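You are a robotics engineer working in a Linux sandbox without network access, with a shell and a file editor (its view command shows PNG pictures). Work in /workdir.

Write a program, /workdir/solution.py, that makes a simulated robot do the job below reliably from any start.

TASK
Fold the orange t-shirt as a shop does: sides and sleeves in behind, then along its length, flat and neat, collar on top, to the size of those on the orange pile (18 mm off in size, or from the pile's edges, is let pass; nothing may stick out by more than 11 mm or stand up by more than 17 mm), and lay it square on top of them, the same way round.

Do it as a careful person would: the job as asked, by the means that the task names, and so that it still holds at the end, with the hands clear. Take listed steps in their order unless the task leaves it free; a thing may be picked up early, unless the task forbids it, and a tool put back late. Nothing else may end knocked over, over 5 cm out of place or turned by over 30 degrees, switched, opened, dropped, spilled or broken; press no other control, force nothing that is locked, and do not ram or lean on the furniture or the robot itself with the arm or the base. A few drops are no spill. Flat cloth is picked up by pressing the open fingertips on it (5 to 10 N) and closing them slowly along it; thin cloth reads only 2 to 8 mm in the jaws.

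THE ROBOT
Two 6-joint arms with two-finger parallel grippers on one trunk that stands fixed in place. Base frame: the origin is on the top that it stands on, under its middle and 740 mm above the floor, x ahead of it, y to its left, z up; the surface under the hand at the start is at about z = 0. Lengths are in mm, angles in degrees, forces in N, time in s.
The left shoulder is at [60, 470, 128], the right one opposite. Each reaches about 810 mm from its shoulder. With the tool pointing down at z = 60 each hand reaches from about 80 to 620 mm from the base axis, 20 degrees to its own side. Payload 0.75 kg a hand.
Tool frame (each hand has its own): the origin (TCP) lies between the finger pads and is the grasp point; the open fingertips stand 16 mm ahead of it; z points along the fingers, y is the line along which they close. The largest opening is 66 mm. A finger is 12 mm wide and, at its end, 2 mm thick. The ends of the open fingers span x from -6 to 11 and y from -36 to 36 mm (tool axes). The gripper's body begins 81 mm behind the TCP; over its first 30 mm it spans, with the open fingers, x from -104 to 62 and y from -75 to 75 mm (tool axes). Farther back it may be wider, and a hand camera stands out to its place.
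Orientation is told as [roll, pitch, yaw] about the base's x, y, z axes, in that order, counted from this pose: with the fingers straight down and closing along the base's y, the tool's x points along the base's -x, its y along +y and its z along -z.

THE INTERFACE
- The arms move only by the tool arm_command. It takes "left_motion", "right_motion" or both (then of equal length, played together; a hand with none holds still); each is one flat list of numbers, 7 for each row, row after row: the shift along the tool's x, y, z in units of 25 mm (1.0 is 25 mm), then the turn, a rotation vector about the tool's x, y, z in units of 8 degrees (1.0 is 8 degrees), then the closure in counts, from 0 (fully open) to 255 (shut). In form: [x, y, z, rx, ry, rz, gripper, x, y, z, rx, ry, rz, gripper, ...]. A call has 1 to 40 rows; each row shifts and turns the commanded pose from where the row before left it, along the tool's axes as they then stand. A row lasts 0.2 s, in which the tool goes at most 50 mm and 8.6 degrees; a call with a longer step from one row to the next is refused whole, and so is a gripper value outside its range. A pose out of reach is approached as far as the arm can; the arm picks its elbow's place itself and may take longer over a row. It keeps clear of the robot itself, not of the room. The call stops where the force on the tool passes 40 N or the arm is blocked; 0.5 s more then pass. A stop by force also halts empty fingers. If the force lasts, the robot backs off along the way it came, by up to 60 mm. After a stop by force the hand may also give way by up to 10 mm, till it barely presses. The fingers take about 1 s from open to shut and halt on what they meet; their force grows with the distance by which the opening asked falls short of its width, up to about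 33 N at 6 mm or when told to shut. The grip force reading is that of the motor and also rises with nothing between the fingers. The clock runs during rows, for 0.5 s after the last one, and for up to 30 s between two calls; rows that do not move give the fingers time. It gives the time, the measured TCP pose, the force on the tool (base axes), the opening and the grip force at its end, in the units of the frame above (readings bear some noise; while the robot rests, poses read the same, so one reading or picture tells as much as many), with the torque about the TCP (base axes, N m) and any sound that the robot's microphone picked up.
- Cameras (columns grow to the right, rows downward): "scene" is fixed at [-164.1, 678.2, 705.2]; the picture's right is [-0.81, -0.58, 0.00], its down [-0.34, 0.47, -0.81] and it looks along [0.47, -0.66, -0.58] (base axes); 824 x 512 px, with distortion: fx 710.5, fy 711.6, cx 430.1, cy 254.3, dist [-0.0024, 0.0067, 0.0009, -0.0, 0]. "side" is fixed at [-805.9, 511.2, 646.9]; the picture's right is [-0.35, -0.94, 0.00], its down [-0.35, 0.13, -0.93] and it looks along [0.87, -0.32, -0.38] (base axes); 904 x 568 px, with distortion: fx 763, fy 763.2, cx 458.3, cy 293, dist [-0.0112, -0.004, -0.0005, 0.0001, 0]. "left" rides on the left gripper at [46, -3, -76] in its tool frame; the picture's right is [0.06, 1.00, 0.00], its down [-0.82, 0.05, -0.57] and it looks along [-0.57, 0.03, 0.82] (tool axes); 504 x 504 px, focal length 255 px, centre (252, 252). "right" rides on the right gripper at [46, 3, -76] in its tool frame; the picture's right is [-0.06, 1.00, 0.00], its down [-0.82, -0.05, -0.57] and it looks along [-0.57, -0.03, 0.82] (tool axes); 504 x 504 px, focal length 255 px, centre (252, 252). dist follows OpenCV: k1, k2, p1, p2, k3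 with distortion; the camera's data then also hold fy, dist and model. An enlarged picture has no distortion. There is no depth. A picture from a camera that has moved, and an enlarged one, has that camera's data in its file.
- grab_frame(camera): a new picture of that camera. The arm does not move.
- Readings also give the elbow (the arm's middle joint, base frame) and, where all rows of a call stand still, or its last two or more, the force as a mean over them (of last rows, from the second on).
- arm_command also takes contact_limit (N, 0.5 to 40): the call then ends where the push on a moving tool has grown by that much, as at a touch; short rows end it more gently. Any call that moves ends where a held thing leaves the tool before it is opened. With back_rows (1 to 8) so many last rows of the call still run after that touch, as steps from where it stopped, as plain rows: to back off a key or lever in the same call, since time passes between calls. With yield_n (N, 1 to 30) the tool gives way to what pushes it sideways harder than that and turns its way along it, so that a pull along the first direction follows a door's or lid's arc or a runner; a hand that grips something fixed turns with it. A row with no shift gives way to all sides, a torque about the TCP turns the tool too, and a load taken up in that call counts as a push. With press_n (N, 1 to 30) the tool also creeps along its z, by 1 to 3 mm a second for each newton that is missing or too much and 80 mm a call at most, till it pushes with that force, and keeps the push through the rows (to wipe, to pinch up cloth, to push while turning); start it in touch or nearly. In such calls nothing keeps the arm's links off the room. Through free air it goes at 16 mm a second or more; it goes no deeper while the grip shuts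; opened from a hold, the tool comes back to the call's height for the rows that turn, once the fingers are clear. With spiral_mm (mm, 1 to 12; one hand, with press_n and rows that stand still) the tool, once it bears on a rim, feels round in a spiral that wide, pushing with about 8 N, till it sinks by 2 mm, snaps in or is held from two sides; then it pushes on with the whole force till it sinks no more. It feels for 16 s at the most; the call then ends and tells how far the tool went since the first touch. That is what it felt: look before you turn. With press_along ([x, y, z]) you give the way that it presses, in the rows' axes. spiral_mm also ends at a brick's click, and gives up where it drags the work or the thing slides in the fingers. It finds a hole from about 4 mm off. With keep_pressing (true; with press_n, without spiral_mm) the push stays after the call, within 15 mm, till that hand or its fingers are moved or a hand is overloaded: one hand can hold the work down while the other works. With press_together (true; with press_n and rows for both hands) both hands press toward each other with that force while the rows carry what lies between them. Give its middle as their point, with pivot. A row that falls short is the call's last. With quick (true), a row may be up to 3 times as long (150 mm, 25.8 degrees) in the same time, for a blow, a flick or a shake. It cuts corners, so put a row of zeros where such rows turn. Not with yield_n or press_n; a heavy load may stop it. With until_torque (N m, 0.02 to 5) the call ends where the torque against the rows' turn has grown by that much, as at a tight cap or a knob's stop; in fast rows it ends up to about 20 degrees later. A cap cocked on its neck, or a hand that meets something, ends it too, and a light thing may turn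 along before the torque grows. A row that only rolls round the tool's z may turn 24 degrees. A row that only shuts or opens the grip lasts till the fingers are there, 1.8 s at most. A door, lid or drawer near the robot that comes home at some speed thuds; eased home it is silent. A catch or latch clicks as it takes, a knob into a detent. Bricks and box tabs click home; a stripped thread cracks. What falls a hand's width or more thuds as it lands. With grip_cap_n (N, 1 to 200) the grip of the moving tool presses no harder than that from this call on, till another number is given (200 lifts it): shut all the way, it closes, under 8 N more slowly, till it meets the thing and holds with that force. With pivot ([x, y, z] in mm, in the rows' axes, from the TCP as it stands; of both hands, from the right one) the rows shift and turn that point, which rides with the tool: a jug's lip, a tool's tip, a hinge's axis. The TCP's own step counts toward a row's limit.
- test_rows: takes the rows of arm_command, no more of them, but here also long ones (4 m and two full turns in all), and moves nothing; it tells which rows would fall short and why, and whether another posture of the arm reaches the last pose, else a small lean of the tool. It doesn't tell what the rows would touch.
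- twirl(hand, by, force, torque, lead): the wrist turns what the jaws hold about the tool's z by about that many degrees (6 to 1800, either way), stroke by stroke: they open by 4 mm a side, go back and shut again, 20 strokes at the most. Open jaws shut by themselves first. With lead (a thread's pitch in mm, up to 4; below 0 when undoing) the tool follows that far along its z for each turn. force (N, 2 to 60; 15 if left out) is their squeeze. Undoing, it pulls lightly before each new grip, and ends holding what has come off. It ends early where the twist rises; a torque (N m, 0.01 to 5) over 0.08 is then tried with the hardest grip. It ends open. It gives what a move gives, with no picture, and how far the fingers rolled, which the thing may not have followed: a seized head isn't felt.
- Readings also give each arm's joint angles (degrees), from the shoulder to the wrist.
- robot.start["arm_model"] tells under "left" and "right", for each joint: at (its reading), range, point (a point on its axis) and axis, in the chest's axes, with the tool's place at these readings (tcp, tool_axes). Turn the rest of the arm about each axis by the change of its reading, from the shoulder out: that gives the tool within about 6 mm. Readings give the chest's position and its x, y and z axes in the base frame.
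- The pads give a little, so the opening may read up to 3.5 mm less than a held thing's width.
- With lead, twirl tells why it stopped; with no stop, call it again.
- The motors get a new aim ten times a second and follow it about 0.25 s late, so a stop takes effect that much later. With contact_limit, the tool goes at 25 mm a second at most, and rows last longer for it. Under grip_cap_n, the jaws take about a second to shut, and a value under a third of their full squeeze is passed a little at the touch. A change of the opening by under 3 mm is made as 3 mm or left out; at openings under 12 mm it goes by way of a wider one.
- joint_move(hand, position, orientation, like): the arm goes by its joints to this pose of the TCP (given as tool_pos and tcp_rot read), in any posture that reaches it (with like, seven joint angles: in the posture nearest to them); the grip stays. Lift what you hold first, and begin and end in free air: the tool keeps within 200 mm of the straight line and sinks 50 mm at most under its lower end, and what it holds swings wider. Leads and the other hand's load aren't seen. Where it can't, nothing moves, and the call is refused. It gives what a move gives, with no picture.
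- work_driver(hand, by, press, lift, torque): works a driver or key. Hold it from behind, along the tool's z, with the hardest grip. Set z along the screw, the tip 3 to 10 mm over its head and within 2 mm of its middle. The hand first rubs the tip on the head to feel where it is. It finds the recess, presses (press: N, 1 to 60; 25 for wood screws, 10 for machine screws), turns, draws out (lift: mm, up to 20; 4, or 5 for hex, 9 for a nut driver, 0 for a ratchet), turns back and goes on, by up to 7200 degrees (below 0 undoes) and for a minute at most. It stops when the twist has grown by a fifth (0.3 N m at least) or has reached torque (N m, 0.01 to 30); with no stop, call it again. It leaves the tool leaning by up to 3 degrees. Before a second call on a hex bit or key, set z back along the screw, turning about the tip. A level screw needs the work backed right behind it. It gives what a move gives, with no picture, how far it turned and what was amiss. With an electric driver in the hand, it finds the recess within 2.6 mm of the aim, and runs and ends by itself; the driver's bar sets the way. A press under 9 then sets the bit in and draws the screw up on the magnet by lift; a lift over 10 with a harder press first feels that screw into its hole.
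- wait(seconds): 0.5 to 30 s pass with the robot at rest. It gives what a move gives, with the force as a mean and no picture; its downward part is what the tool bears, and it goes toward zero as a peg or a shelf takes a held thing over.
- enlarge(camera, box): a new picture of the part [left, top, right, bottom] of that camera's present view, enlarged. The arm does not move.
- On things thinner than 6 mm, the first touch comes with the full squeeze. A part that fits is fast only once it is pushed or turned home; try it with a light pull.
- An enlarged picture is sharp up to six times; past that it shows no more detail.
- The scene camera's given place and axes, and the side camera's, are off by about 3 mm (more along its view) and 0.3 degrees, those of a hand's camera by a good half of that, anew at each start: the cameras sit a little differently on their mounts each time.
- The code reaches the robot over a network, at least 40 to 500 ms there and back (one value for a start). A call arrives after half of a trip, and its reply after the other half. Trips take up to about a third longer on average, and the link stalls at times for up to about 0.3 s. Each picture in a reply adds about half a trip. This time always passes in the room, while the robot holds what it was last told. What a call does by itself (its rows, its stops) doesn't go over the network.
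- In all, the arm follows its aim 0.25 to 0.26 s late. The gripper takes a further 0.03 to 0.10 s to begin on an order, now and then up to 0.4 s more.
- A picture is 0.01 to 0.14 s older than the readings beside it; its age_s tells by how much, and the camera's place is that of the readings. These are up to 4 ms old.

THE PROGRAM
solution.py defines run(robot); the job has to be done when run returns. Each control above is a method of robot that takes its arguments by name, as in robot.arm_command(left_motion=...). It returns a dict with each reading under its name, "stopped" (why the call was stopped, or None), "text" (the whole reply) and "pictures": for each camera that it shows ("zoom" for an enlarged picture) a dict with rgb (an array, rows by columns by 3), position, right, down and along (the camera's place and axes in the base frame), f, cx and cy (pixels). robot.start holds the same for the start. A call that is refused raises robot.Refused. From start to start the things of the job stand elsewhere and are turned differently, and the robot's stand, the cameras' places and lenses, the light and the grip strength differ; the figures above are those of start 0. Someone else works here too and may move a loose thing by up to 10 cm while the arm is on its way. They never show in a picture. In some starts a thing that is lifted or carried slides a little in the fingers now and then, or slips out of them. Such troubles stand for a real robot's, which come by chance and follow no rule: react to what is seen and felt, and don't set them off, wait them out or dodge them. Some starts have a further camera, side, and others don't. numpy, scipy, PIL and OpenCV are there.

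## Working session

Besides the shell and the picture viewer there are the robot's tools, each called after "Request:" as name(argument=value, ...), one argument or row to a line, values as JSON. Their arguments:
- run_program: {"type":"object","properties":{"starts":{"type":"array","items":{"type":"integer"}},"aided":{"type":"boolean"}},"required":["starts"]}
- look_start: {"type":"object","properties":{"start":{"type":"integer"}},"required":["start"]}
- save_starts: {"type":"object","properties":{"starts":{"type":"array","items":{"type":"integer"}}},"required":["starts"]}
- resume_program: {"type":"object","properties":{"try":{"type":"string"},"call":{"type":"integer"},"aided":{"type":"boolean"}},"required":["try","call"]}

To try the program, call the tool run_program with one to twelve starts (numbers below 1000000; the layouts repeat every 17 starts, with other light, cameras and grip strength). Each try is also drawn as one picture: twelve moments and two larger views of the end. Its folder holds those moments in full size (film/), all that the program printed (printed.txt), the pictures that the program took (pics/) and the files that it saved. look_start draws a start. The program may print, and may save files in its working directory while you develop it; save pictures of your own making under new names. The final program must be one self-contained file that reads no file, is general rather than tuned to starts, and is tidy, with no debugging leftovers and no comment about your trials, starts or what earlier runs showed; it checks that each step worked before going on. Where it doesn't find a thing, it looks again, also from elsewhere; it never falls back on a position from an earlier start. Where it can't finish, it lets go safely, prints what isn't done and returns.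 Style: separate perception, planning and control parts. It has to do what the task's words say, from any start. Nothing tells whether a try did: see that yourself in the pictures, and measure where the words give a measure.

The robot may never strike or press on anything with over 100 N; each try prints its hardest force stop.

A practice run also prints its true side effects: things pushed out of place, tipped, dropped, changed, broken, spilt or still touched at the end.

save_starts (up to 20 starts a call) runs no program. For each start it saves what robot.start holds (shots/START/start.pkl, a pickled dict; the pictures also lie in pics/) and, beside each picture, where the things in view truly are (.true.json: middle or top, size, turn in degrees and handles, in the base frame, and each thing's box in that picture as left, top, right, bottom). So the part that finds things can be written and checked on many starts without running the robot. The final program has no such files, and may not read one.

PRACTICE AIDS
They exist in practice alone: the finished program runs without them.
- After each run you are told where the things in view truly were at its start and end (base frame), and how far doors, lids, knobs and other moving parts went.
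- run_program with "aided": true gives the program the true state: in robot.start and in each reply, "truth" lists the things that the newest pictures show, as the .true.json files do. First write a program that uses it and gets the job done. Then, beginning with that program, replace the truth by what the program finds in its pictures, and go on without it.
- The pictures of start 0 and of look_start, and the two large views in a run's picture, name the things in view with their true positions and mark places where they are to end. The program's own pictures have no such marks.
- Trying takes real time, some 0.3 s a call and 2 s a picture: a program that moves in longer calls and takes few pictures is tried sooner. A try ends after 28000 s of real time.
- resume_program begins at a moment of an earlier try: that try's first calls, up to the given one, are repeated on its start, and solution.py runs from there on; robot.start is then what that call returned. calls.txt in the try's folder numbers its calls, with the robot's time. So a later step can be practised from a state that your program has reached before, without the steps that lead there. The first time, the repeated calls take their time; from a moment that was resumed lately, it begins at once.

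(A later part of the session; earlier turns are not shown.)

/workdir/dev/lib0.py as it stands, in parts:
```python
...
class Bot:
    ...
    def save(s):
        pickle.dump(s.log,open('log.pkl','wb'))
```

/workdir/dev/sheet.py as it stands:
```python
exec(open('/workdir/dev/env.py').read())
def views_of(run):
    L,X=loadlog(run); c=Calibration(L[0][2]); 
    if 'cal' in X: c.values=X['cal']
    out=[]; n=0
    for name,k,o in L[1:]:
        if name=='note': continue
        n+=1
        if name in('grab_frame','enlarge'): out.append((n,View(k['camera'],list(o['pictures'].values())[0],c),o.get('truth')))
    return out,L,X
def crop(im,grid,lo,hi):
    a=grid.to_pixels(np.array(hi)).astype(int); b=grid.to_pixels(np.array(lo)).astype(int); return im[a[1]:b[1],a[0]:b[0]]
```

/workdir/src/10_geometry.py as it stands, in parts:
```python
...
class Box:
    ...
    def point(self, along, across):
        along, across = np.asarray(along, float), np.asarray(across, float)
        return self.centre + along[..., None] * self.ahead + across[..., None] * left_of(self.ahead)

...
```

View /tmp/a.png

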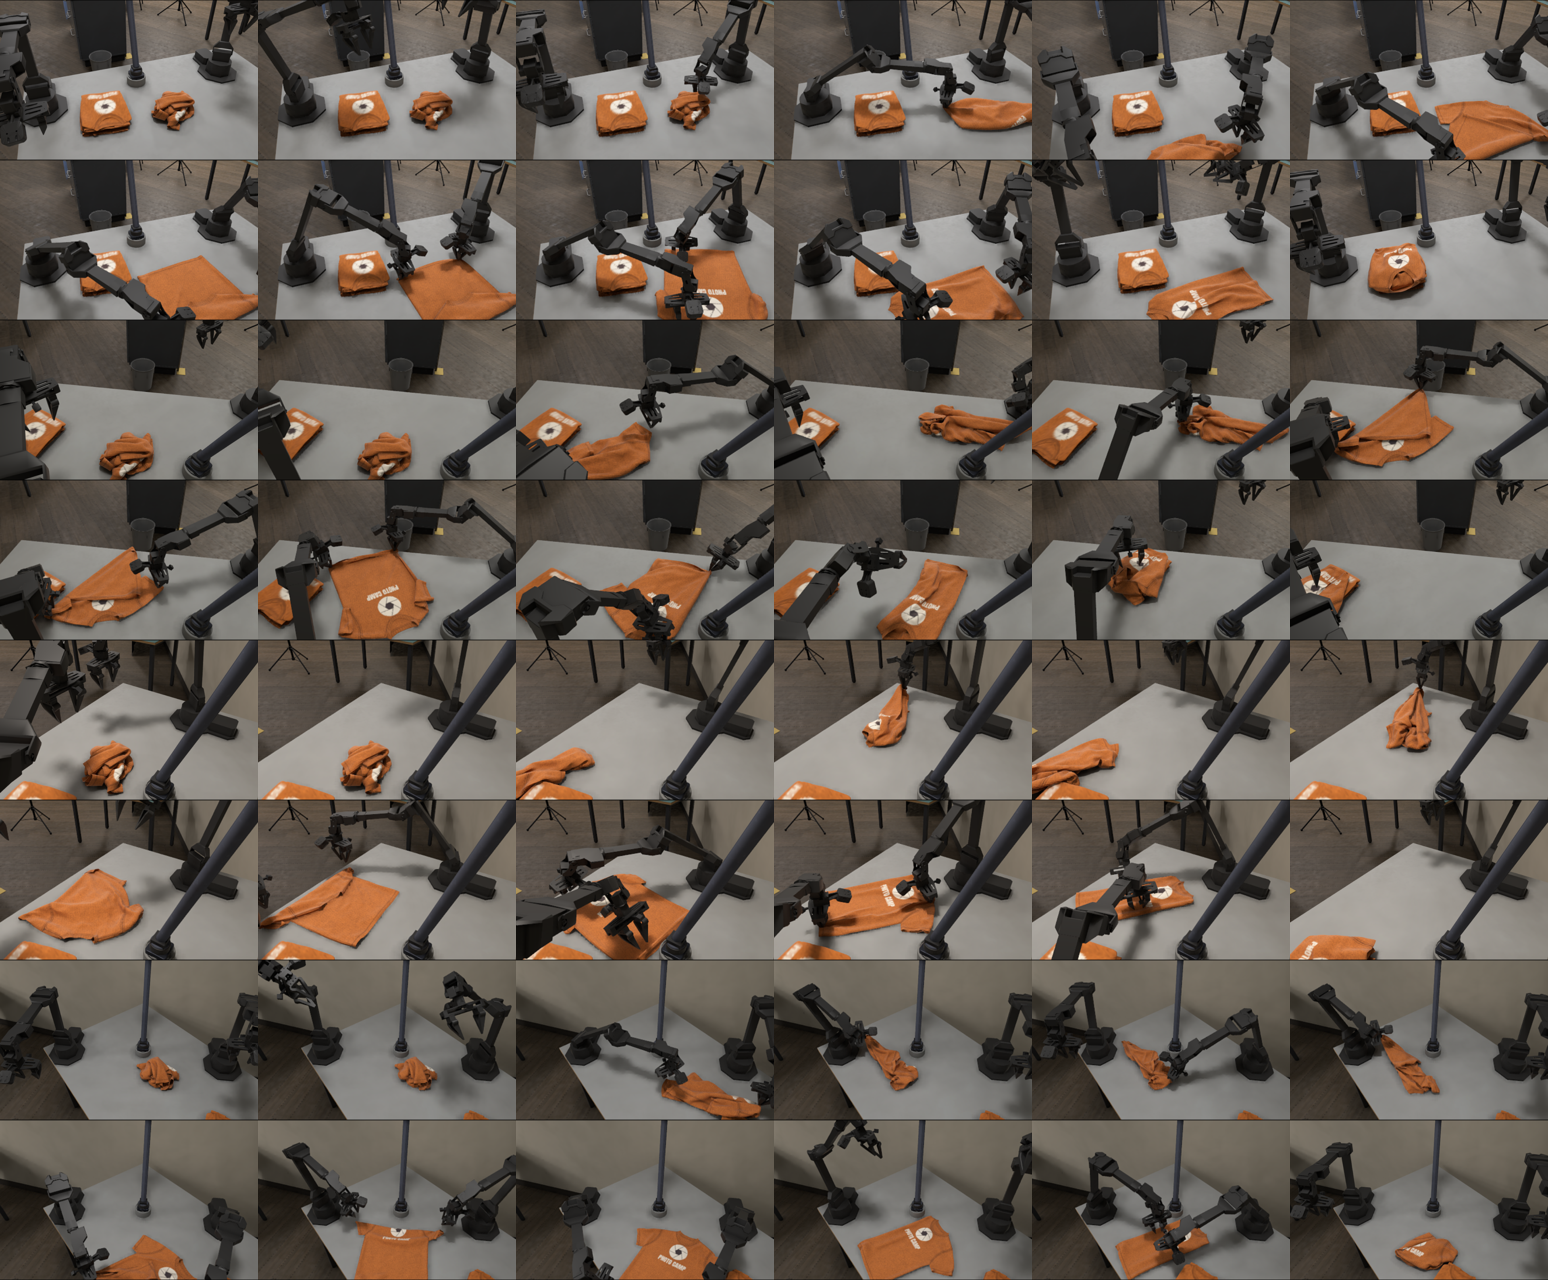

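```bash
cd /workdir; python3 - <<'E'
from PIL import Image
import glob
def f(s,k): return Image.open(glob.glob(f'runs/014_start{s}/film/{k:02d}_*')[0]).convert('RGB')
C=[(f(5,3),(380,40,580,240)),(f(5,5),(370,30,570,230)),(f(14,5),(230,60,480,310)),(f(14,10),(170,90,390,310)),(f(14,6),(150,130,430,400)),(f(13,11),(110,130,330,350))]
o=Image.new('RGB',(1530,1020))
for k,(i,b) in enumerate(C): o.paste(i.crop(b).resize((510,510),Image.LANCZOS).point(lambda v:min(255,v*1.35)),((k%3)*510,(k//3)*510))
o.save('/tmp/a.png')
E
cat runs/014_start5/printed.txt | tail -12 | cut -c1-600; sed -n 1,80p dev/sim/*.c* | head -150; ls dev/sim dev/old
```

```text
real 3078
dev/old:
00_head.py
10_geometry.py
20_camera.py
30_map.py
35_pile.py
40_shirt.py
45_folded.py
50_armplan.py
52_routes.py
55_site.py
57_moves.py
70_rig.py
75_skills.py
80_job.py

dev/sim:
cloth.py
jit.py
job.py
kernels.py
lab.py
replay.py
robot.py
stack.py
t1.py
t2.py
t3.py
t4.pysed: can't read dev/sim/*.c*: No such file or directory
```

View /tmp/a.png

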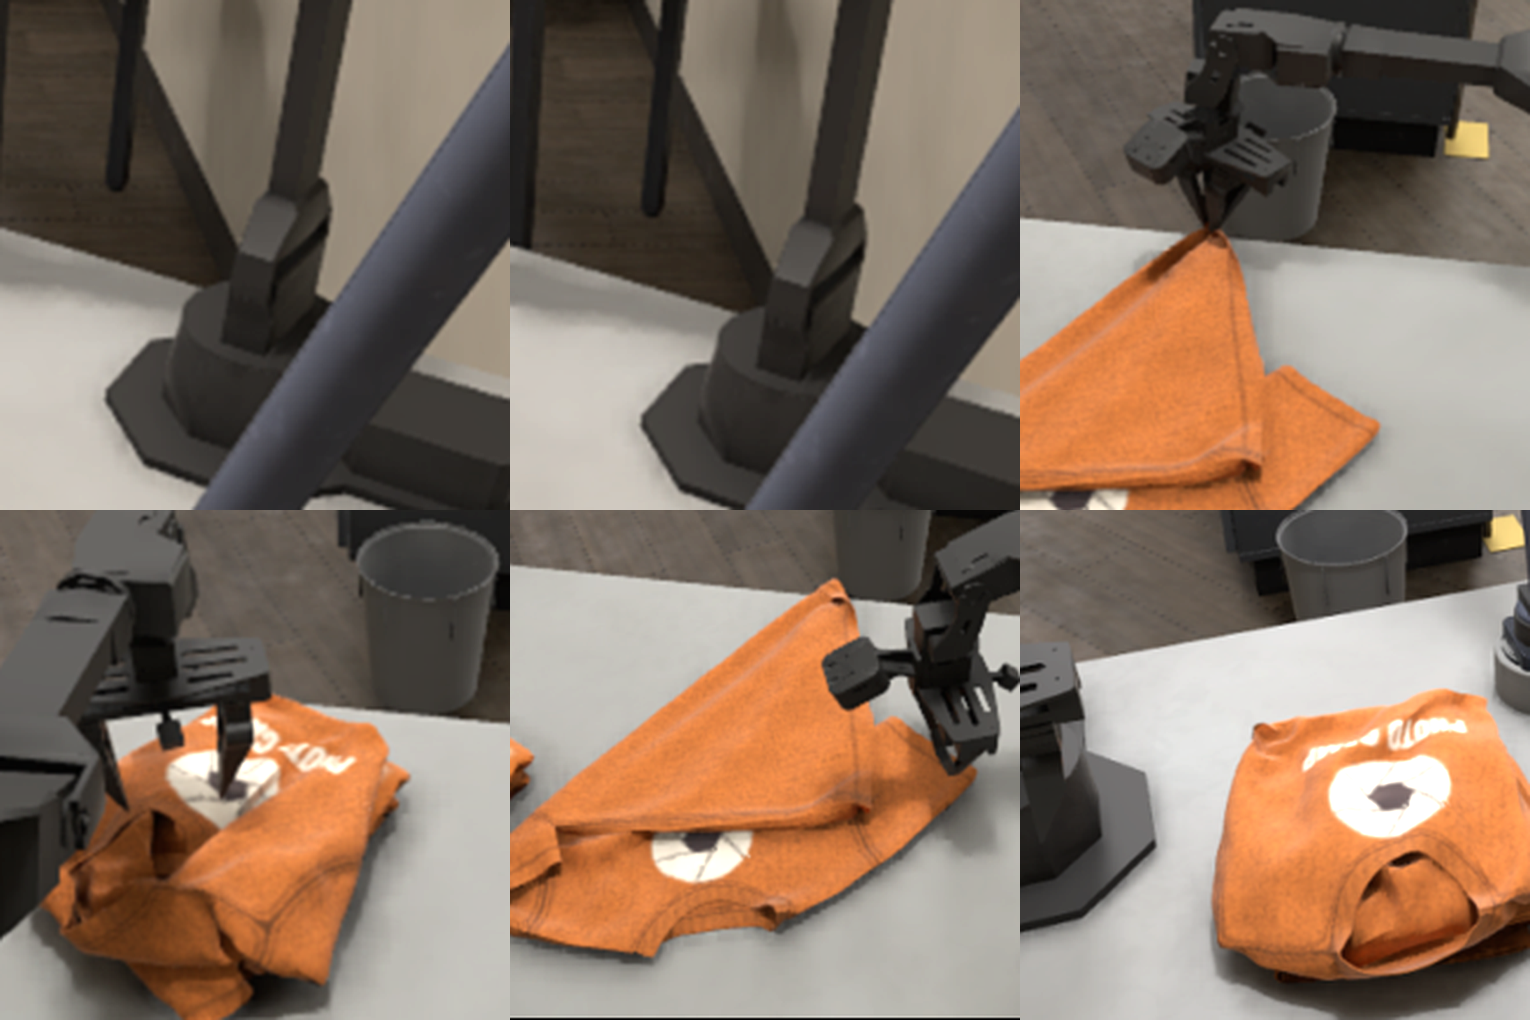

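```bash
cd /workdir; cat src/20_camera*; cat dev/rec.py dev/build.sh dev/variants.py; sed -n 1,40p dev/tops.py
```

```text
# =============================================================================
# Perception: cameras
# =============================================================================

class Grid:
    """A top-down raster of the table: rows run along -x and columns along -y."""

    def __init__(self, low, high, step):
        self.step = float(step)
        self.corner = np.array(high, float)
        self.shape = tuple(np.ceil((self.corner - low) / step).astype(int) + 1)

    def to_table(self, pixels):
        return self.corner - np.asarray(pixels, float)[..., ::-1] * self.step

    def to_pixels(self, points):
        return ((self.corner - np.asarray(points)[..., :2]) / self.step)[..., ::-1]

    def points(self):
        rows, columns = np.indices(self.shape)
        return self.to_table(np.stack([columns, rows], -1))

    def fill(self, polygon):
        mask = np.zeros(self.shape, np.uint8)
        cv2.fillPoly(mask, [np.round(self.to_pixels(polygon) * 16).astype(np.int32)], 1, shift=4)
        return mask > 0

    def sample(self, image, points):
        column, row = np.moveaxis(self.to_pixels(points), -1, 0)
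        return ndimage.map_coordinates(image.astype(np.float32), [row, column], order=1, mode="nearest")

    def disc(self, radius):
        size = 2 * int(round(radius / self.step)) + 1
        return cv2.getStructuringElement(cv2.MORPH_ELLIPSE, (size, size))

    def morph(self, mask, operation, radius):
        return cv2.morphologyEx(mask.astype(np.uint8), operation, self.disc(radius)) > 0


def is_orange(rgb):
    red, green, blue = np.moveaxis(cv2.GaussianBlur(rgb, (0, 0), 0.6).astype(np.float32), -1, 0)
    return (red > 1.42 * green) & (red > 2.0 * blue) & (red - blue > 24)


def is_dark(rgb):
    return (cv2.GaussianBlur(rgb, (0, 0), 0.8).max(-1) < 62) & ~is_orange(rgb)


class Calibration:
    """Corrections for the arms' joint readings and for each camera's mount."""
    JOINT_SPREAD = np.array([1.0, 0.6, 0.6, 2.5, 2.0, 2.5])
    HAND_MOUNT_SPREAD = np.array([1.5, 1.5, 1.5, 0.15, 0.15, 0.15])
    FIXED_MOUNT_SPREAD = np.array([3.0, 3.0, 3.0, 0.3, 0.3, 0.3])

    def __init__(self, start):
        self.cameras = list(HANDS) + [name for name in start["pictures"] if name not in HANDS]
        self.spread = np.array([self.JOINT_SPREAD] * 2 + [self.HAND_MOUNT_SPREAD] * 2
                               + [self.FIXED_MOUNT_SPREAD] * (len(self.cameras) - 2))
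        self.values = np.zeros_like(self.spread)
        self.mounts = {}
        for hand in HANDS:
            tcp, axes = read_pose(start, hand)
            position, camera = told_pose(start["pictures"][hand])
            self.mounts[hand] = axes.T @ (position - tcp), axes.T @ camera

    def joint_offsets(self, hand):
        return self.values[HANDS.index(hand)]

    def camera_on_tool(self, hand, tcp, axes):
        shift, mount = self.mounts[hand]
        return tcp + axes @ shift, axes @ mount

    def camera_pose(self, name, position, axes):
        """The true place and axes of a camera, from those that it tells."""
        if name in HANDS:
            shift, mount = self.mounts[name]
            tool = axes @ mount.T
            joints = inverse(name, position - tool @ shift, tool)
            position, axes = self.camera_on_tool(name, *forward(name, joints + self.joint_offsets(name)))
        error = self.values[2 + self.cameras.index(name)]
        return position + axes @ error[:3], axes @ from_rotvec(error[3:])


def read_pose(reading, hand):
    rotation = Rotation.from_euler("xyz", reading[hand + "_tcp_rot"], degrees=True).as_matrix()
    return np.array(reading[hand + "_tool_pos"], float), rotation @ TOOL_DOWN


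def told_pose(picture):
    axes = np.column_stack([picture["right"], picture["down"], picture["along"]])
    return np.array(picture["position"], float), Rotation.from_matrix(axes).as_matrix()


class View:
    """One picture, with the camera that took it."""

    def __init__(self, name, picture, calibration):
        self.name = name
        self.rgb = np.ascontiguousarray(picture["rgb"], np.uint8)
        self.focal = np.array([picture["f"], picture.get("fy", picture["f"])], float)
        self.middle = np.array([picture["cx"], picture["cy"]], float) - 0.5
        self.whole = self.rgb.shape[:2] == (504, 504) and self.focal[0] < 300
        self.told = told_pose(picture)
        if "dist" in picture:
            matrix = np.array([[self.focal[0], 0, self.middle[0]], [0, self.focal[1], self.middle[1]], [0, 0, 1]])
            self.rgb = cv2.undistort(self.rgb, matrix, np.array(picture["dist"], float))
        self.recalibrate(calibration)

    def recalibrate(self, calibration):
        self.position, self.axes = calibration.camera_pose(self.name, *self.told)

    def project(self, points):
        local = (points - self.position) @ self.axes
        pixels = local[..., :2] / np.maximum(local[..., 2:], 1e-3) * self.focal + self.middle
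        return np.clip(pixels, -1e4, 1e4)

    def rays(self, pixels):
        flat = (np.asarray(pixels, float) - self.middle) / self.focal
        return unit(at_height(flat, 1.0) @ self.axes.T)

    def on_plane(self, pixels, z):
        rays = self.rays(pixels)
        return (self.position + rays * ((z - self.position[2]) / np.minimum(rays[..., 2:], -1e-3)))[..., :2]

    def top_down(self, image, grid, z, outside=0):
        """An image of this view as it falls on the plane at height z."""
        pixels = self.project(at_height(grid.points(), z)).astype(np.float32)
        return cv2.remap(image, pixels, None, cv2.INTER_LINEAR, borderValue=outside)


def cloth_features(view, height=35.0):
    """SIFT features on the cloth in a top-down copy of the view: places, descriptors, camera rays."""
    spots = np.argwhere(is_orange(view.rgb))[::7, ::-1]
    places = view.on_plane(spots, height)
    places = places[norm(places - [250.0, 0.0]) < 750]
    if len(places) < 100:
        return None
    grid = Grid(places.min(0) - 30, places.max(0) + 30, 1.2)
    image = view.top_down(view.rgb, grid, height)
    mask = cv2.dilate(cv2.morphologyEx(is_orange(image).astype(np.uint8), cv2.MORPH_CLOSE,
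                                       np.ones((51, 51), np.uint8)), grid.disc(3))
    mask[grid.morph(grid.morph(is_dark(image), cv2.MORPH_OPEN, 14), cv2.MORPH_DILATE, 12)] = 0
    grey = image[..., 0] // 2 + image[..., 1] // 2
    sift = cv2.SIFT_create(contrastThreshold=0.008, edgeThreshold=8)
    points = list({point.pt: point for point in sift.detect(grey, mask) if point.size >= 2.6}.values())
    if len(points) < 10:
        return None
    for point in points:
        point.angle = 0.0
    points, descriptors = sift.compute(grey, points)
    places = grid.to_table([point.pt for point in points])
    descriptors = np.sqrt(descriptors / np.maximum(descriptors.sum(1, keepdims=True), 1e-6))
    return places, descriptors, unit(at_height(places, height) - view.position) @ view.axes


def match_features(first, second, most=40):
    """Index pairs of features that look alike and lie near each other."""
    likeness = first[1] @ second[1].T
    likeness[norm(first[0][:, None] - second[0]) > 110] = 0.0
    best = likeness.argmax(1)
    runner_up, winner = np.sqrt(np.maximum(2 - 2 * np.sort(likeness, 1)[:, -2:].T, 1e-9))
    good = (likeness.argmax(0)[best] == np.arange(len(best))) & (winner < 0.75 * runner_up) & (winner < 0.5)
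    chosen = np.nonzero(good)[0]
    chosen = chosen[np.argsort((winner / runner_up)[chosen])[:most]]
    return (chosen, best[chosen]) if len(chosen) >= 6 else None


def calibrate(calibration, views):
    """Fit the corrections so that all views agree on the cloth; returns the share of matches that do."""
    features = [cloth_features(view) for view in views]
    index, rays = [], []
    for i, j in itertools.combinations([k for k, found in enumerate(features) if found], 2):
        pair = match_features(features[i], features[j])
        if pair:
            index += [(i, j)] * len(pair[0])
            rays.append(np.stack([features[i][2][pair[0]], features[j][2][pair[1]]], 1))
    if len(index) < 60:
        return 0.0
    index, rays = np.array(index), np.concatenate(rays)

    def mismatch(values):
        calibration.values = values.reshape(-1, 6)
        poses = [calibration.camera_pose(view.name, *view.told) for view in views]
        origin, axes = (np.array(part)[index] for part in zip(*poses))
        ray = np.einsum("nkij,nkj->nki", axes, rays)
        slope = ray[..., :2] / ray[..., 2:]
        hit = origin[..., :2] + slope * (35.0 - origin[..., 2:])
        gap, parallax = hit[:, 0] - hit[:, 1], slope[:, 0] - slope[:, 1]
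        rise = -np.sum(gap * parallax, 1) / (np.sum(parallax ** 2, 1) + 50.0 ** -2)
        return np.column_stack([gap + parallax * rise[:, None], rise / 50.0])

    values, spread = calibration.values.ravel().copy(), calibration.spread.ravel()
    for scale in (40, 25, 15, 8, 5, 3, 2, 2, 2):
        error = mismatch(values)
        weight = np.repeat(0.35 / (1 + (norm(error) / scale) ** 2), 3)
        slopes = np.column_stack([(mismatch(values + step) - error).ravel() / 0.01
                                  for step in 0.01 * np.eye(len(values))]) * weight[:, None]
        values = values - np.linalg.solve(slopes.T @ slopes + np.diag(spread ** -2.0),
                                          slopes.T @ (error.ravel() * weight) + values / spread ** 2)
    agreement = np.mean(norm(mismatch(values)) < 3.0)
    for view in views:
        view.recalibrate(calibration)
    return agreement


# ---- development recorder ----
import pickle as _pickle, time as _time, traceback as _tb
class Recorder:
    def __init__(s,robot):
        s._r=robot; s.start=robot.start; s.Refused=robot.Refused; s.log=[('start',{},s._slim(robot.start))]; s.truth=robot.start.get('truth'); s.f=open('trace.txt','w'); s.t=0; s.t0=_time.time(); s.extra={}
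    def _slim(s,o):
        o=dict(o); o['pictures']={c:{**p,'rgb':cv2.imencode('.png',p['rgb'])[1].tobytes()} for c,p in o.get('pictures',{}).items()}; return o
    def note(s,*a):
        t=' '.join(str(np.round(x,1).tolist()) if isinstance(x,(np.ndarray,float)) else str(x) for x in a); s.f.write(f'# {t}\n'); s.f.flush(); s.log.append(('note',{},t))
    def __getattr__(s,name):
        def call(**k):
            t=_time.time(); o=getattr(s._r,name)(**k); dt=_time.time()-t
            s.log.append((name,k,s._slim(o))); s.truth=o.get('truth') or s.truth
            n=sum(1 for e in s.log if e[0] not in('note','start'))
            if 'left_tool_pos' in o:
                hs=[h for h in HANDS if h+'_motion' in k] or HANDS
                odd=[l for l in o['text'].split('\n') if not l.startswith(('time_s','left_','right_','chest','left joints','right joints'))]
                s.f.write(f"{n} {name} rows={len(k.get(hs[0]+'_motion',[]))//7} t={o['time_s']} real={dt:.0f} { {a:b for a,b in k.items() if 'motion' not in a} } "+' '.join(f"{h[0]}:{o[h+'_tool_pos']} F{o[h+'_wrist_force']} g{o[h+'_finger_gap']}" for h in hs)+(f" STOP {o['stopped']}" if o['stopped'] else '')+(' '+str(odd) if odd else '')+'\n')
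            else: s.f.write(f"{n} {name} {k} real={dt:.0f}\n")
            s.f.flush(); return o
        return call
    def shirt(s):
        return [t for t in s.truth if t['name']=='orange t-shirt'][0]
    def close(s):
        _pickle.dump((s.log,s.extra),open('log.pkl','wb')); print('real',round(_time.time()-s.t0))
def run(robot):
    rec=Recorder(robot)
    try: experiment(rec)
    except Exception: print(_tb.format_exc()[-900:])
    finally: rec.close()
#!/bin/bash
cd /workdir; cat src/*.py "$@" > solution.py; python3 -c "
import ast;ast.parse(open('solution.py').read())"; date
# usage: variants.py "{start: dict}" -> prints the table keyed by the scene camera's place
import sys,pickle,numpy as np
out={}
for s,v in eval(sys.argv[1]).items():
    st=pickle.load(open(f'/workdir/shots/{s}/start.pkl','rb'))
    out[round(float(np.sum(np.array(st['pictures']['scene']['position'])*[1,7,31])),1)]=v
print('VARIANTS=',out)
# usage: tops.py run-glob... : sheets of the top views at each inspect
exec(open('/workdir/dev/sheet.py').read())
def inspections(run):
    L,X=loadlog(run); c=Calibration(L[0][2])
    if 'cal' in X: c.values=X['cal']
    pile=Pile(**X['pile']) if 'pile' in X else None
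    views=[]; out=[]; n=0; truth=None
    for name,k,o in L[1:]:
        if name!='note':
            n+=1
            if name in('grab_frame','enlarge'): views.append(View(k['camera'],list(o['pictures'].values())[0],c)); truth=o.get('truth')
        elif o.startswith(('inspect','tail')):
            w=o.split(); m=int(w[-1]); out.append(dict(call=n,tag=w[-2],views=views[-m:],truth=truth,pile=pile))
    return out
def draw(i,lo=(0,-400),hi=(760,400),scale=1.0,withpile=False):
    top=TopView(i['views'],pile=None if withpile else i['pile']); im=top.rgb.copy()
    t=[t for t in i['truth'] or [] if t['name']=='orange t-shirt']
    if t:
        for p,col in zip(t[0]['own_corners']+[t[0]['neck']],[(0,0,255)]*2+[(0,200,0)]*2+[(255,0,255)]):
            cv2.circle(im,tuple(top.grid.to_pixels(np.array(p)).round().astype(int).tolist()),4,col,-1)
    im=crop(im,top.grid,lo,hi)
    return cv2.resize(im,None,fx=scale,fy=scale,interpolation=cv2.INTER_AREA)
if __name__=='__main__':
    rows=[]
    for run in sys.argv[2:]:
        I=[i for i in inspections(run) if i['tag']!='tail']
        rows.append([label(draw(i,lo=(-20,-400),hi=(740,400),scale=float(sys.argv[1])),f"{run.split('start')[1]} {i['call']} {i['tag']}") for i in I])
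    n=min(max(map(len,rows)),int(1560/(rows[0][0].shape[1]+2))); show([r[k] if k<len(r) else r[0]*0 for r in rows for k in range(-(-len(r)//n)*n)],n)
```

```bash
cd /workdir; cat src/50_armplan*; tail -22 runs/014_start5/trace.txt | cut -c1-220
```

```text
# =============================================================================
# Planning: arm motions
# =============================================================================

# Spheres (x, y, z, radius) that cover a hand, in its tool frame.
HAND_SPHERES = np.array([(0, 0, -50, 32), (0, 50, -98, 30), (0, -50, -98, 30), (-74, 0, -112, 33),
                         (32, 0, -100, 30), (0, 0, -145, 45), (0, 0, -200, 45)], float)
ARM_RADII = np.r_[HAND_SPHERES[:, 3], [42.0] * 4]
# Spheres that cover the camera post between the arms and the arms' feet.
STAND_SPHERES = np.array([(0, 0, 10, 52), (0, 0, 70, 45)] + [(-0.2 * (z - 70), 0, z, 30) for z in range(120, 760, 40)]
                         + [(60, side * 470, z, radius) for side in (1, -1) for z, radius in ((-30, 115), (80, 75), (160, 55))],
                         float)
AWKWARD, IMPOSSIBLE = 200.0, 1e4             # the costs of a path near the arms' limits, and of one beyond them
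TILT_STEP = 7.5
TILTS = TILT_STEP * np.stack(np.mgrid[-18:19, -18:19], -1)


def hand_spheres(tcp, axes):
    return tcp[..., None, :] + HAND_SPHERES[:, :3] @ np.swapaxes(axes, -1, -2)


def sphere_gap(centres, radii, other_centres, other_radii):
    gaps = norm(centres[..., :, None, :] - other_centres[..., None, :, :]) - radii[:, None] - other_radii
    return gaps.min((-1, -2))


def clearance(tcp, axes, floor=0.0):
    """The gap between a hand's body and the table or the robot's stand."""
    centres = hand_spheres(tcp, axes)
    stand = sphere_gap(centres, HAND_SPHERES[:, 3], STAND_SPHERES[:, :3], STAND_SPHERES[:, 3])
    return np.minimum(stand, (centres[..., 1:, 2] - HAND_SPHERES[1:, 3]).min(-1) - floor)


def arm_spheres(hand, tcp, axes):
    """The middles of the spheres that cover a hand and its forearm."""
    elbow, wrist = arm_points(hand, inverse(hand, tcp, axes))[:2]
    forearm = wrist[..., None, :] + np.array([[0.2], [0.45], [0.7], [0.95]]) * (elbow - wrist)[..., None, :]
    return np.concatenate([hand_spheres(tcp, axes), forearm], -2)


def arms_gap(first, second):
    return sphere_gap(first, ARM_RADII, second, ARM_RADII)


def leaned(tilt, spin):
    """Tool axes: turned by `spin` about the vertical, then the fingers swung towards the `tilt` vector."""
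    tilt = np.asarray(tilt, float)
    swing = from_rotvec(at_height(-left_of(tilt), 0.0).reshape(-1, 3)).reshape(tilt.shape[:-1] + (3, 3))
    return swing @ turn(2, spin) @ TOOL_DOWN


def tilt_and_spin(axes):
    pointing = axes[:, 2]
    tilt = unit(pointing[:2]) * np.degrees(np.arccos(np.clip(-pointing[2], -1, 1)))
    return tilt, bearing(-(TOOL_DOWN @ leaned(tilt, 0.0).T @ axes)[:2, 0])


@dataclass
class Path:
    """Tool poses, close enough together to be joined by straight steps."""
    tcp: np.ndarray
    axes: np.ndarray

    def __add__(self, other):
        return Path(np.concatenate([self.tcp, other.tcp]), np.concatenate([self.axes, other.axes]))

    def at(self, index):
        """The poses at fractional indices."""
        low = np.clip(np.floor(index).astype(int), 0, len(self.tcp) - 2)
        part = (index - low)[:, None]
        twist = to_rotvec(np.swapaxes(self.axes[low], 1, 2) @ self.axes[low + 1])
        return Path(self.tcp[low] * (1 - part) + self.tcp[low + 1] * part, self.axes[low] @ from_rotvec(twist * part))

    def stretched(self, count):
        return self.at(np.linspace(0, len(self.tcp) - 1, count))

    def effort(self, speed, turning):
        """The rows that each step takes at these limits."""
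        twist = to_rotvec(np.swapaxes(self.axes[:-1], 1, 2) @ self.axes[1:])
        return np.maximum(norm(np.diff(self.tcp, axis=0)) / speed, norm(twist) / turning)


def straight_path(*poses):
    return Path(np.array([pose[0] for pose in poses]), np.array([pose[1] for pose in poses]))


def wrist_reach(joints):
    """How far the wrist is out from the shoulder's upright axis."""
    return (UPPER_ARM * np.sin(np.radians(joints[..., 1] + ARM_KINK))
            + FOREARM * np.sin(np.radians(joints[..., 1] + joints[..., 2])))


def free_path(hand, start, goal, floor=70.0):
    """A move through the air by the joints, raised where it would dip or graze the stand."""
    share = np.linspace(0.0, 1.0, 31)[:, None]
    first, last = inverse(hand, *start), inverse(hand, *goal)
    lowest = min(floor, start[0][2], goal[0][2]) - 2.0
    wanted = min(15.0, clearance(*start) - 1, clearance(*goal) - 1)
    best = None
    for draw_in in (0.0, 10.0, 20.0, 30.0, 45.0):
        joints = first + (last - first) * share + np.sin(np.pi * share) * [0, -draw_in, 0.4 * draw_in, 0, 0, 0]
        path = Path(*forward(hand, joints))
        slack = min(path.tcp[:, 2].min() - lowest, clearance(path.tcp, path.axes).min() - wanted,
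                    wrist_reach(joints).min() - 60.0)
        if best is None or slack > best[0]:
            best = slack, path
        if slack >= 0:
            break
    return best[1]


def carry_path(hand, tips, spins, first_tilt, wish=np.zeros(2), partner=None):
    """Tool poses that put the fingertips along `tips`, leaning no more than reach and room demand.

    Returns the path and its cost, which is above IMPOSSIBLE where some pose can't be had.
    """
    count = len(tips)
    spins = np.broadcast_to(spins, (count,))
    axes = leaned(TILTS, 0.0) @ (TOOL_DOWN @ turn(2, spins) @ TOOL_DOWN)[:, None, None]
    tcp = tips[:, None, None] - TIP * axes[..., 2]
    slack = joint_slack(inverse(hand, tcp, axes))
    wish = np.broadcast_to(wish, (count, 2))
    cost = (norm(TILTS - wish[:, None, None]) / 45.0) ** 2 + 0.02 * np.maximum(10 - slack, 0) ** 2 + IMPOSSIBLE * (slack < 0)
    able = slack >= 0
    gap = np.zeros(slack.shape)
    gap[able] = clearance(tcp[able], axes[able])
    if partner is not None:
        others = arm_spheres(OTHER[hand], partner.tcp, partner.axes)[np.nonzero(able)[0]]
        gap[able] = np.minimum(gap[able], arms_gap(arm_spheres(hand, tcp[able], axes[able]), others) - 10)
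    cost += 0.02 * np.maximum(18 - gap, 0) ** 2 + IMPOSSIBLE * (gap < 0)
    cost[0] = 100.0 * norm(TILTS - first_tilt) ** 2
    cost[0] -= cost[0].min()
    near = np.mgrid[-2:3, -2:3]
    penalty = 0.12 * (near ** 2).sum(0) ** 1.5
    for k in range(1, count):
        cost[k] += ndimage.grey_erosion(cost[k - 1], structure=-penalty, mode="constant", cval=1e9)
    cell = np.array(np.unravel_index(cost[-1].argmin(), TILTS.shape[:2]))
    total, chosen = cost[-1].min(), [TILTS[tuple(cell)]]
    for k in range(count - 2, -1, -1):
        around = np.pad(cost[k], 2, constant_values=1e9)[cell[0]:cell[0] + 5, cell[1]:cell[1] + 5] + penalty
        cell = cell + np.unravel_index(around.argmin(), (5, 5)) - 2
        chosen.append(TILTS[tuple(cell)])
    tilts = ndimage.gaussian_filter1d(np.array(chosen[::-1]), 1.0, axis=0, mode="nearest")
    tilts[0] = first_tilt
    axes = leaned(tilts, spins)
    return Path(tips - TIP * axes[..., 2], axes), total


def pinch_cost(hand, point, spin, lean):
    """The cost of pinching so. Both fingertips must touch, so the hand can only lean across the line of closing."""
    axes = leaned(heading(spin) * lean[..., None], spin)
    tcp = point - TIP * axes[..., 2]
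    joints = inverse(hand, tcp, axes)
    slack = np.minimum(joint_slack(joints), joint_slack(inverse(hand, tcp + 50 * UP, axes)))
    gap = np.zeros(slack.shape)
    gap[slack > 0] = clearance(tcp[slack > 0], np.broadcast_to(axes, tcp.shape + (3,))[slack > 0], np.min(point[..., 2]))
    cost = ((lean / 25.0) ** 2 + (joints[..., 5] / 120.0) ** 2
            + 0.02 * np.maximum(10 - slack, 0) ** 2 + 0.01 * np.maximum(18 - gap, 0) ** 2)
    return np.where(gap < 4, np.inf, cost)


@dataclass
class Pinch:
    """A place to pinch, and the bearing along which the fingers should close, give or take `leeway`."""
    point: np.ndarray
    closing: float
    leeway: float = 60.0

    def options(self, hand, most=40):
        """Ways to set both fingertips down there, as arrays of costs, tilts and spins: one set for each way round the hand."""
        off, lean = (part.ravel() for part in np.meshgrid(
            np.linspace(-self.leeway, self.leeway, 2 * int(np.ceil(self.leeway / 7.5)) + 1), np.arange(-60.0, 61.0, TILT_STEP / 2)))
        sets = []
        for flip in (0.0, 180.0):
            spin = wrap(self.closing - 90.0 + off + flip)
            cost = pinch_cost(hand, self.point, spin, lean) + (off / min(self.leeway, 30.0)) ** 2
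            best = np.argsort(cost)[:min(np.isfinite(cost).sum(), most)]
            if len(best):
                sets.append((cost[best], heading(spin[best]) * lean[best, None], spin[best]))
        return sorted(sets, key=lambda option: option[0][0])

    def cost(self, hand):
        return min([costs[0] for costs, _, _ in self.options(hand)], default=np.inf)


def pinch_pairs(pinches):
    """Postures in which both hands make their pinches clear of each other, as (cost, tilt and spin by hand), the best first."""
    pairs = []
    for sets in itertools.product(*(pinches[hand].options(hand, 80) for hand in HANDS)):
        spheres = []
        for hand, (_, tilts, spins) in zip(HANDS, sets):
            axes = leaned(tilts, spins)
            spheres.append(arm_spheres(hand, pinches[hand].point - TIP * axes[..., 2], axes))
        gap = arms_gap(spheres[0][:, None], spheres[1])
        cost = sets[0][0][:, None] + sets[1][0] + 0.02 * np.maximum(32.0 - gap, 0) ** 2 + IMPOSSIBLE * (gap < 13.0)
        best = np.unravel_index(cost.argmin(), cost.shape)
        pairs.append((cost.min(), {hand: (tilts[k], spins[k]) for hand, (_, tilts, spins), k in zip(HANDS, sets, best)}))
    return sorted(pairs, key=lambda option: option[0])


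def plan_carry(routes, postures, turns=0.0, wish=np.zeros(2)):
    """Paths for one or both hands along their fingertip routes, and the cost of them.

    `postures` gives each hand's first tilt and spin; `turns` is how far the cloth has turned at each point.
    Hands that are close together point their fingers at each other, which keeps their bodies apart.
    """
    best = None, np.inf
    for order in itertools.permutations(routes):
        paths, total, partner = {}, 0.0, None
        for hand in order:
            (tilt, spin), found = postures[hand], (None, np.inf)
            across = (routes.get(OTHER[hand], routes[hand]) - routes[hand])[:, :2]
            inward = unit(across) * np.maximum(210.0 - norm(across), 0)[:, None] / 4.5
            for share in (1.0, 0.5, 0.0):
                twist = (1 - share) * np.abs(turns).max()
                if share == 1.0 or (twist > 0 and found[1] > AWKWARD):
                    path, effort = carry_path(hand, routes[hand], spin + share * turns, tilt, wish + inward, partner)
                    found = min(found, (path, twist + effort), key=lambda option: option[1])
            partner = paths[hand] = found[0]
            total += found[1]
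        if total < best[1]:
            best = paths, total
        if best[1] < AWKWARD / 2:
            break
    return best


def plan_pinch_and_carry(pinches, routes, turns, wish):
    """The same from two pinches that are still to be made."""
    best = None, np.inf
    for cost, postures in pinch_pairs(pinches):
        if cost < min(best[1], AWKWARD) and best[1] > AWKWARD / 5:
            paths, effort = plan_carry(routes, postures, turns, wish)
            best = min(best, (paths, cost + effort), key=lambda option: option[1])
    return best


class Lookouts:
    """A stock of arm postures from which a hand's camera looks down on the table."""

    def __init__(self, calibration):
        self.stock = {}
        random = np.random.default_rng(0)
        for hand in HANDS:
            joints = random.uniform([-72, -28, 26, -60, 25, -160], [72, 55, 140, 60, 118, 160], (120000, 6))
            _, wrist, tcp, axes = arm_points(hand, joints)
            keep = ((tcp[:, 0] > 120) & (tcp[:, 0] < 520) & (tcp[:, 2] > 170) & (axes[:, 2, 2] < -0.4)
                    & (SIDE[hand] * tcp[:, 1] > 120) & (SIDE[hand] * tcp[:, 1] < 460) & (SIDE[hand] * wrist[:, 1] > 120)
                    & (wrist_reach(joints) > 140))
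            joints, tcp, axes = joints[keep][:7000], tcp[keep][:7000], axes[keep][:7000]
            keep = clearance(tcp, axes) > 40
            self.stock[hand] = (joints[keep],) + calibration.camera_on_tool(hand, tcp[keep], axes[keep])

    def quality(self, hand, points):
        """How well each posture sees each point: 0 is not at all, 1 is from straight above."""
        _, position, axes = self.stock[hand]
        sight = points - position[:, None]
        local = sight @ axes
        pixels = np.clip(local[..., :2] / np.maximum(local[..., 2:], 1.0) * 255.0 + 252.0, 0, 503).astype(int)
        window = cv2.erode(HAND_WINDOW, np.ones((13, 13), np.uint8))
        distance = norm(sight)
        return window[pixels[..., 1], pixels[..., 0]] * (0.5 - 0.5 * sight[..., 2] / distance) * (1 - distance / 5000)

    def choose(self, hand, points, seen, now, avoid=()):
        """The posture that adds most to what is `seen` of the points, and what is seen with it."""
        joints, quality = self.stock[hand][0], self.quality(hand, points)
        gain = np.maximum(quality, seen).mean(1) + 0.15 * quality.mean(1) - 1.5e-4 * np.abs(joints - now).max(1)
        for other in avoid:
            gain -= 0.3 * np.exp(-(norm((joints - other) * [1.5, 1.5, 1, 1.5, 1, 0.5]) / 50.0) ** 2)
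        best = gain.argmax()
        return joints[best], np.maximum(quality[best], seen)

173 arm_command rows=2 t=324.9 real=13 {} l:[264.0, 232.8, 61.8] F[0.2, -0.4, 17.3] g66.0
174 arm_command rows=3 t=326.1 real=17 {'press_n': 8.0} l:[267.4, 256.1, 62.3] F[3.4, -9.0, 7.4] g65.5
# dragged [4.5, 14.3, 8.7] 7.4
175 arm_command rows=4 t=327.6 real=15 {} l:[263.6, 266.2, 111.2] F[-0.1, 1.2, -5.1] g66.0
176 arm_command rows=12 t=330.6 real=4 {'quick': True} l:[332.2, 265.2, 411.0] F[-0.8, -0.7, -5.0] g66.0 r:[184.1, -148.5, 570.1] F[-3.6, -3.1, -9.8] g66.0
177 grab_frame {'camera': 'left'} real=1
178 grab_frame {'camera': 'right'} real=1
179 arm_command rows=9 t=333.4 real=3 {'quick': True} l:[259.4, 280.5, 253.0] F[4.8, -3.9, 4.5] g66.0 r:[225.9, -148.4, 530.5] F[-1.4, -6.0, -13.5] g66.0
180 grab_frame {'camera': 'left'} real=1
181 grab_frame {'camera': 'right'} real=1
# pileat [265.5, 258.9] -159.9 250.3 243.0 58.8 4
# truth [[203.0, 128.0, 28.0], [141.0, 306.0, 39.0], [156.0, 312.0, 47.0], [184.0, 184.0, 42.0], [158.0, 216.0, 42.0]] 31.0 87.0
# ptruth [271.0, 253.0, 31.0] 194.0
# ptruth [258.0, 254.0, 10.0] 192.0
182 enlarge {'camera': 'scene', 'box': [0, 377, 317, 512]} real=2
183 enlarge {'camera': 'side', 'box': [321, 304, 580, 442]} real=1
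# zoomed back
# truth [[203.0, 128.0, 28.0], [141.0, 306.0, 39.0], [156.0, 312.0, 47.0], [184.0, 184.0, 42.0], [158.0, 216.0, 42.0]] 31.0 87.0
# ptruth [271.0, 253.0, 31.0] 194.0
# ptruth [258.0, 254.0, 10.0] 192.0
# home 14.1 10.8
184 arm_command rows=9 t=337.0 real=2 {'quick': True} l:[325.5, 453.9, 256.1] F[-5.9, 0.2, -5.8] g66.0 r:[334.7, -445.0, 259.9] F[6.2, 0.5, 3.9] g66.0
```

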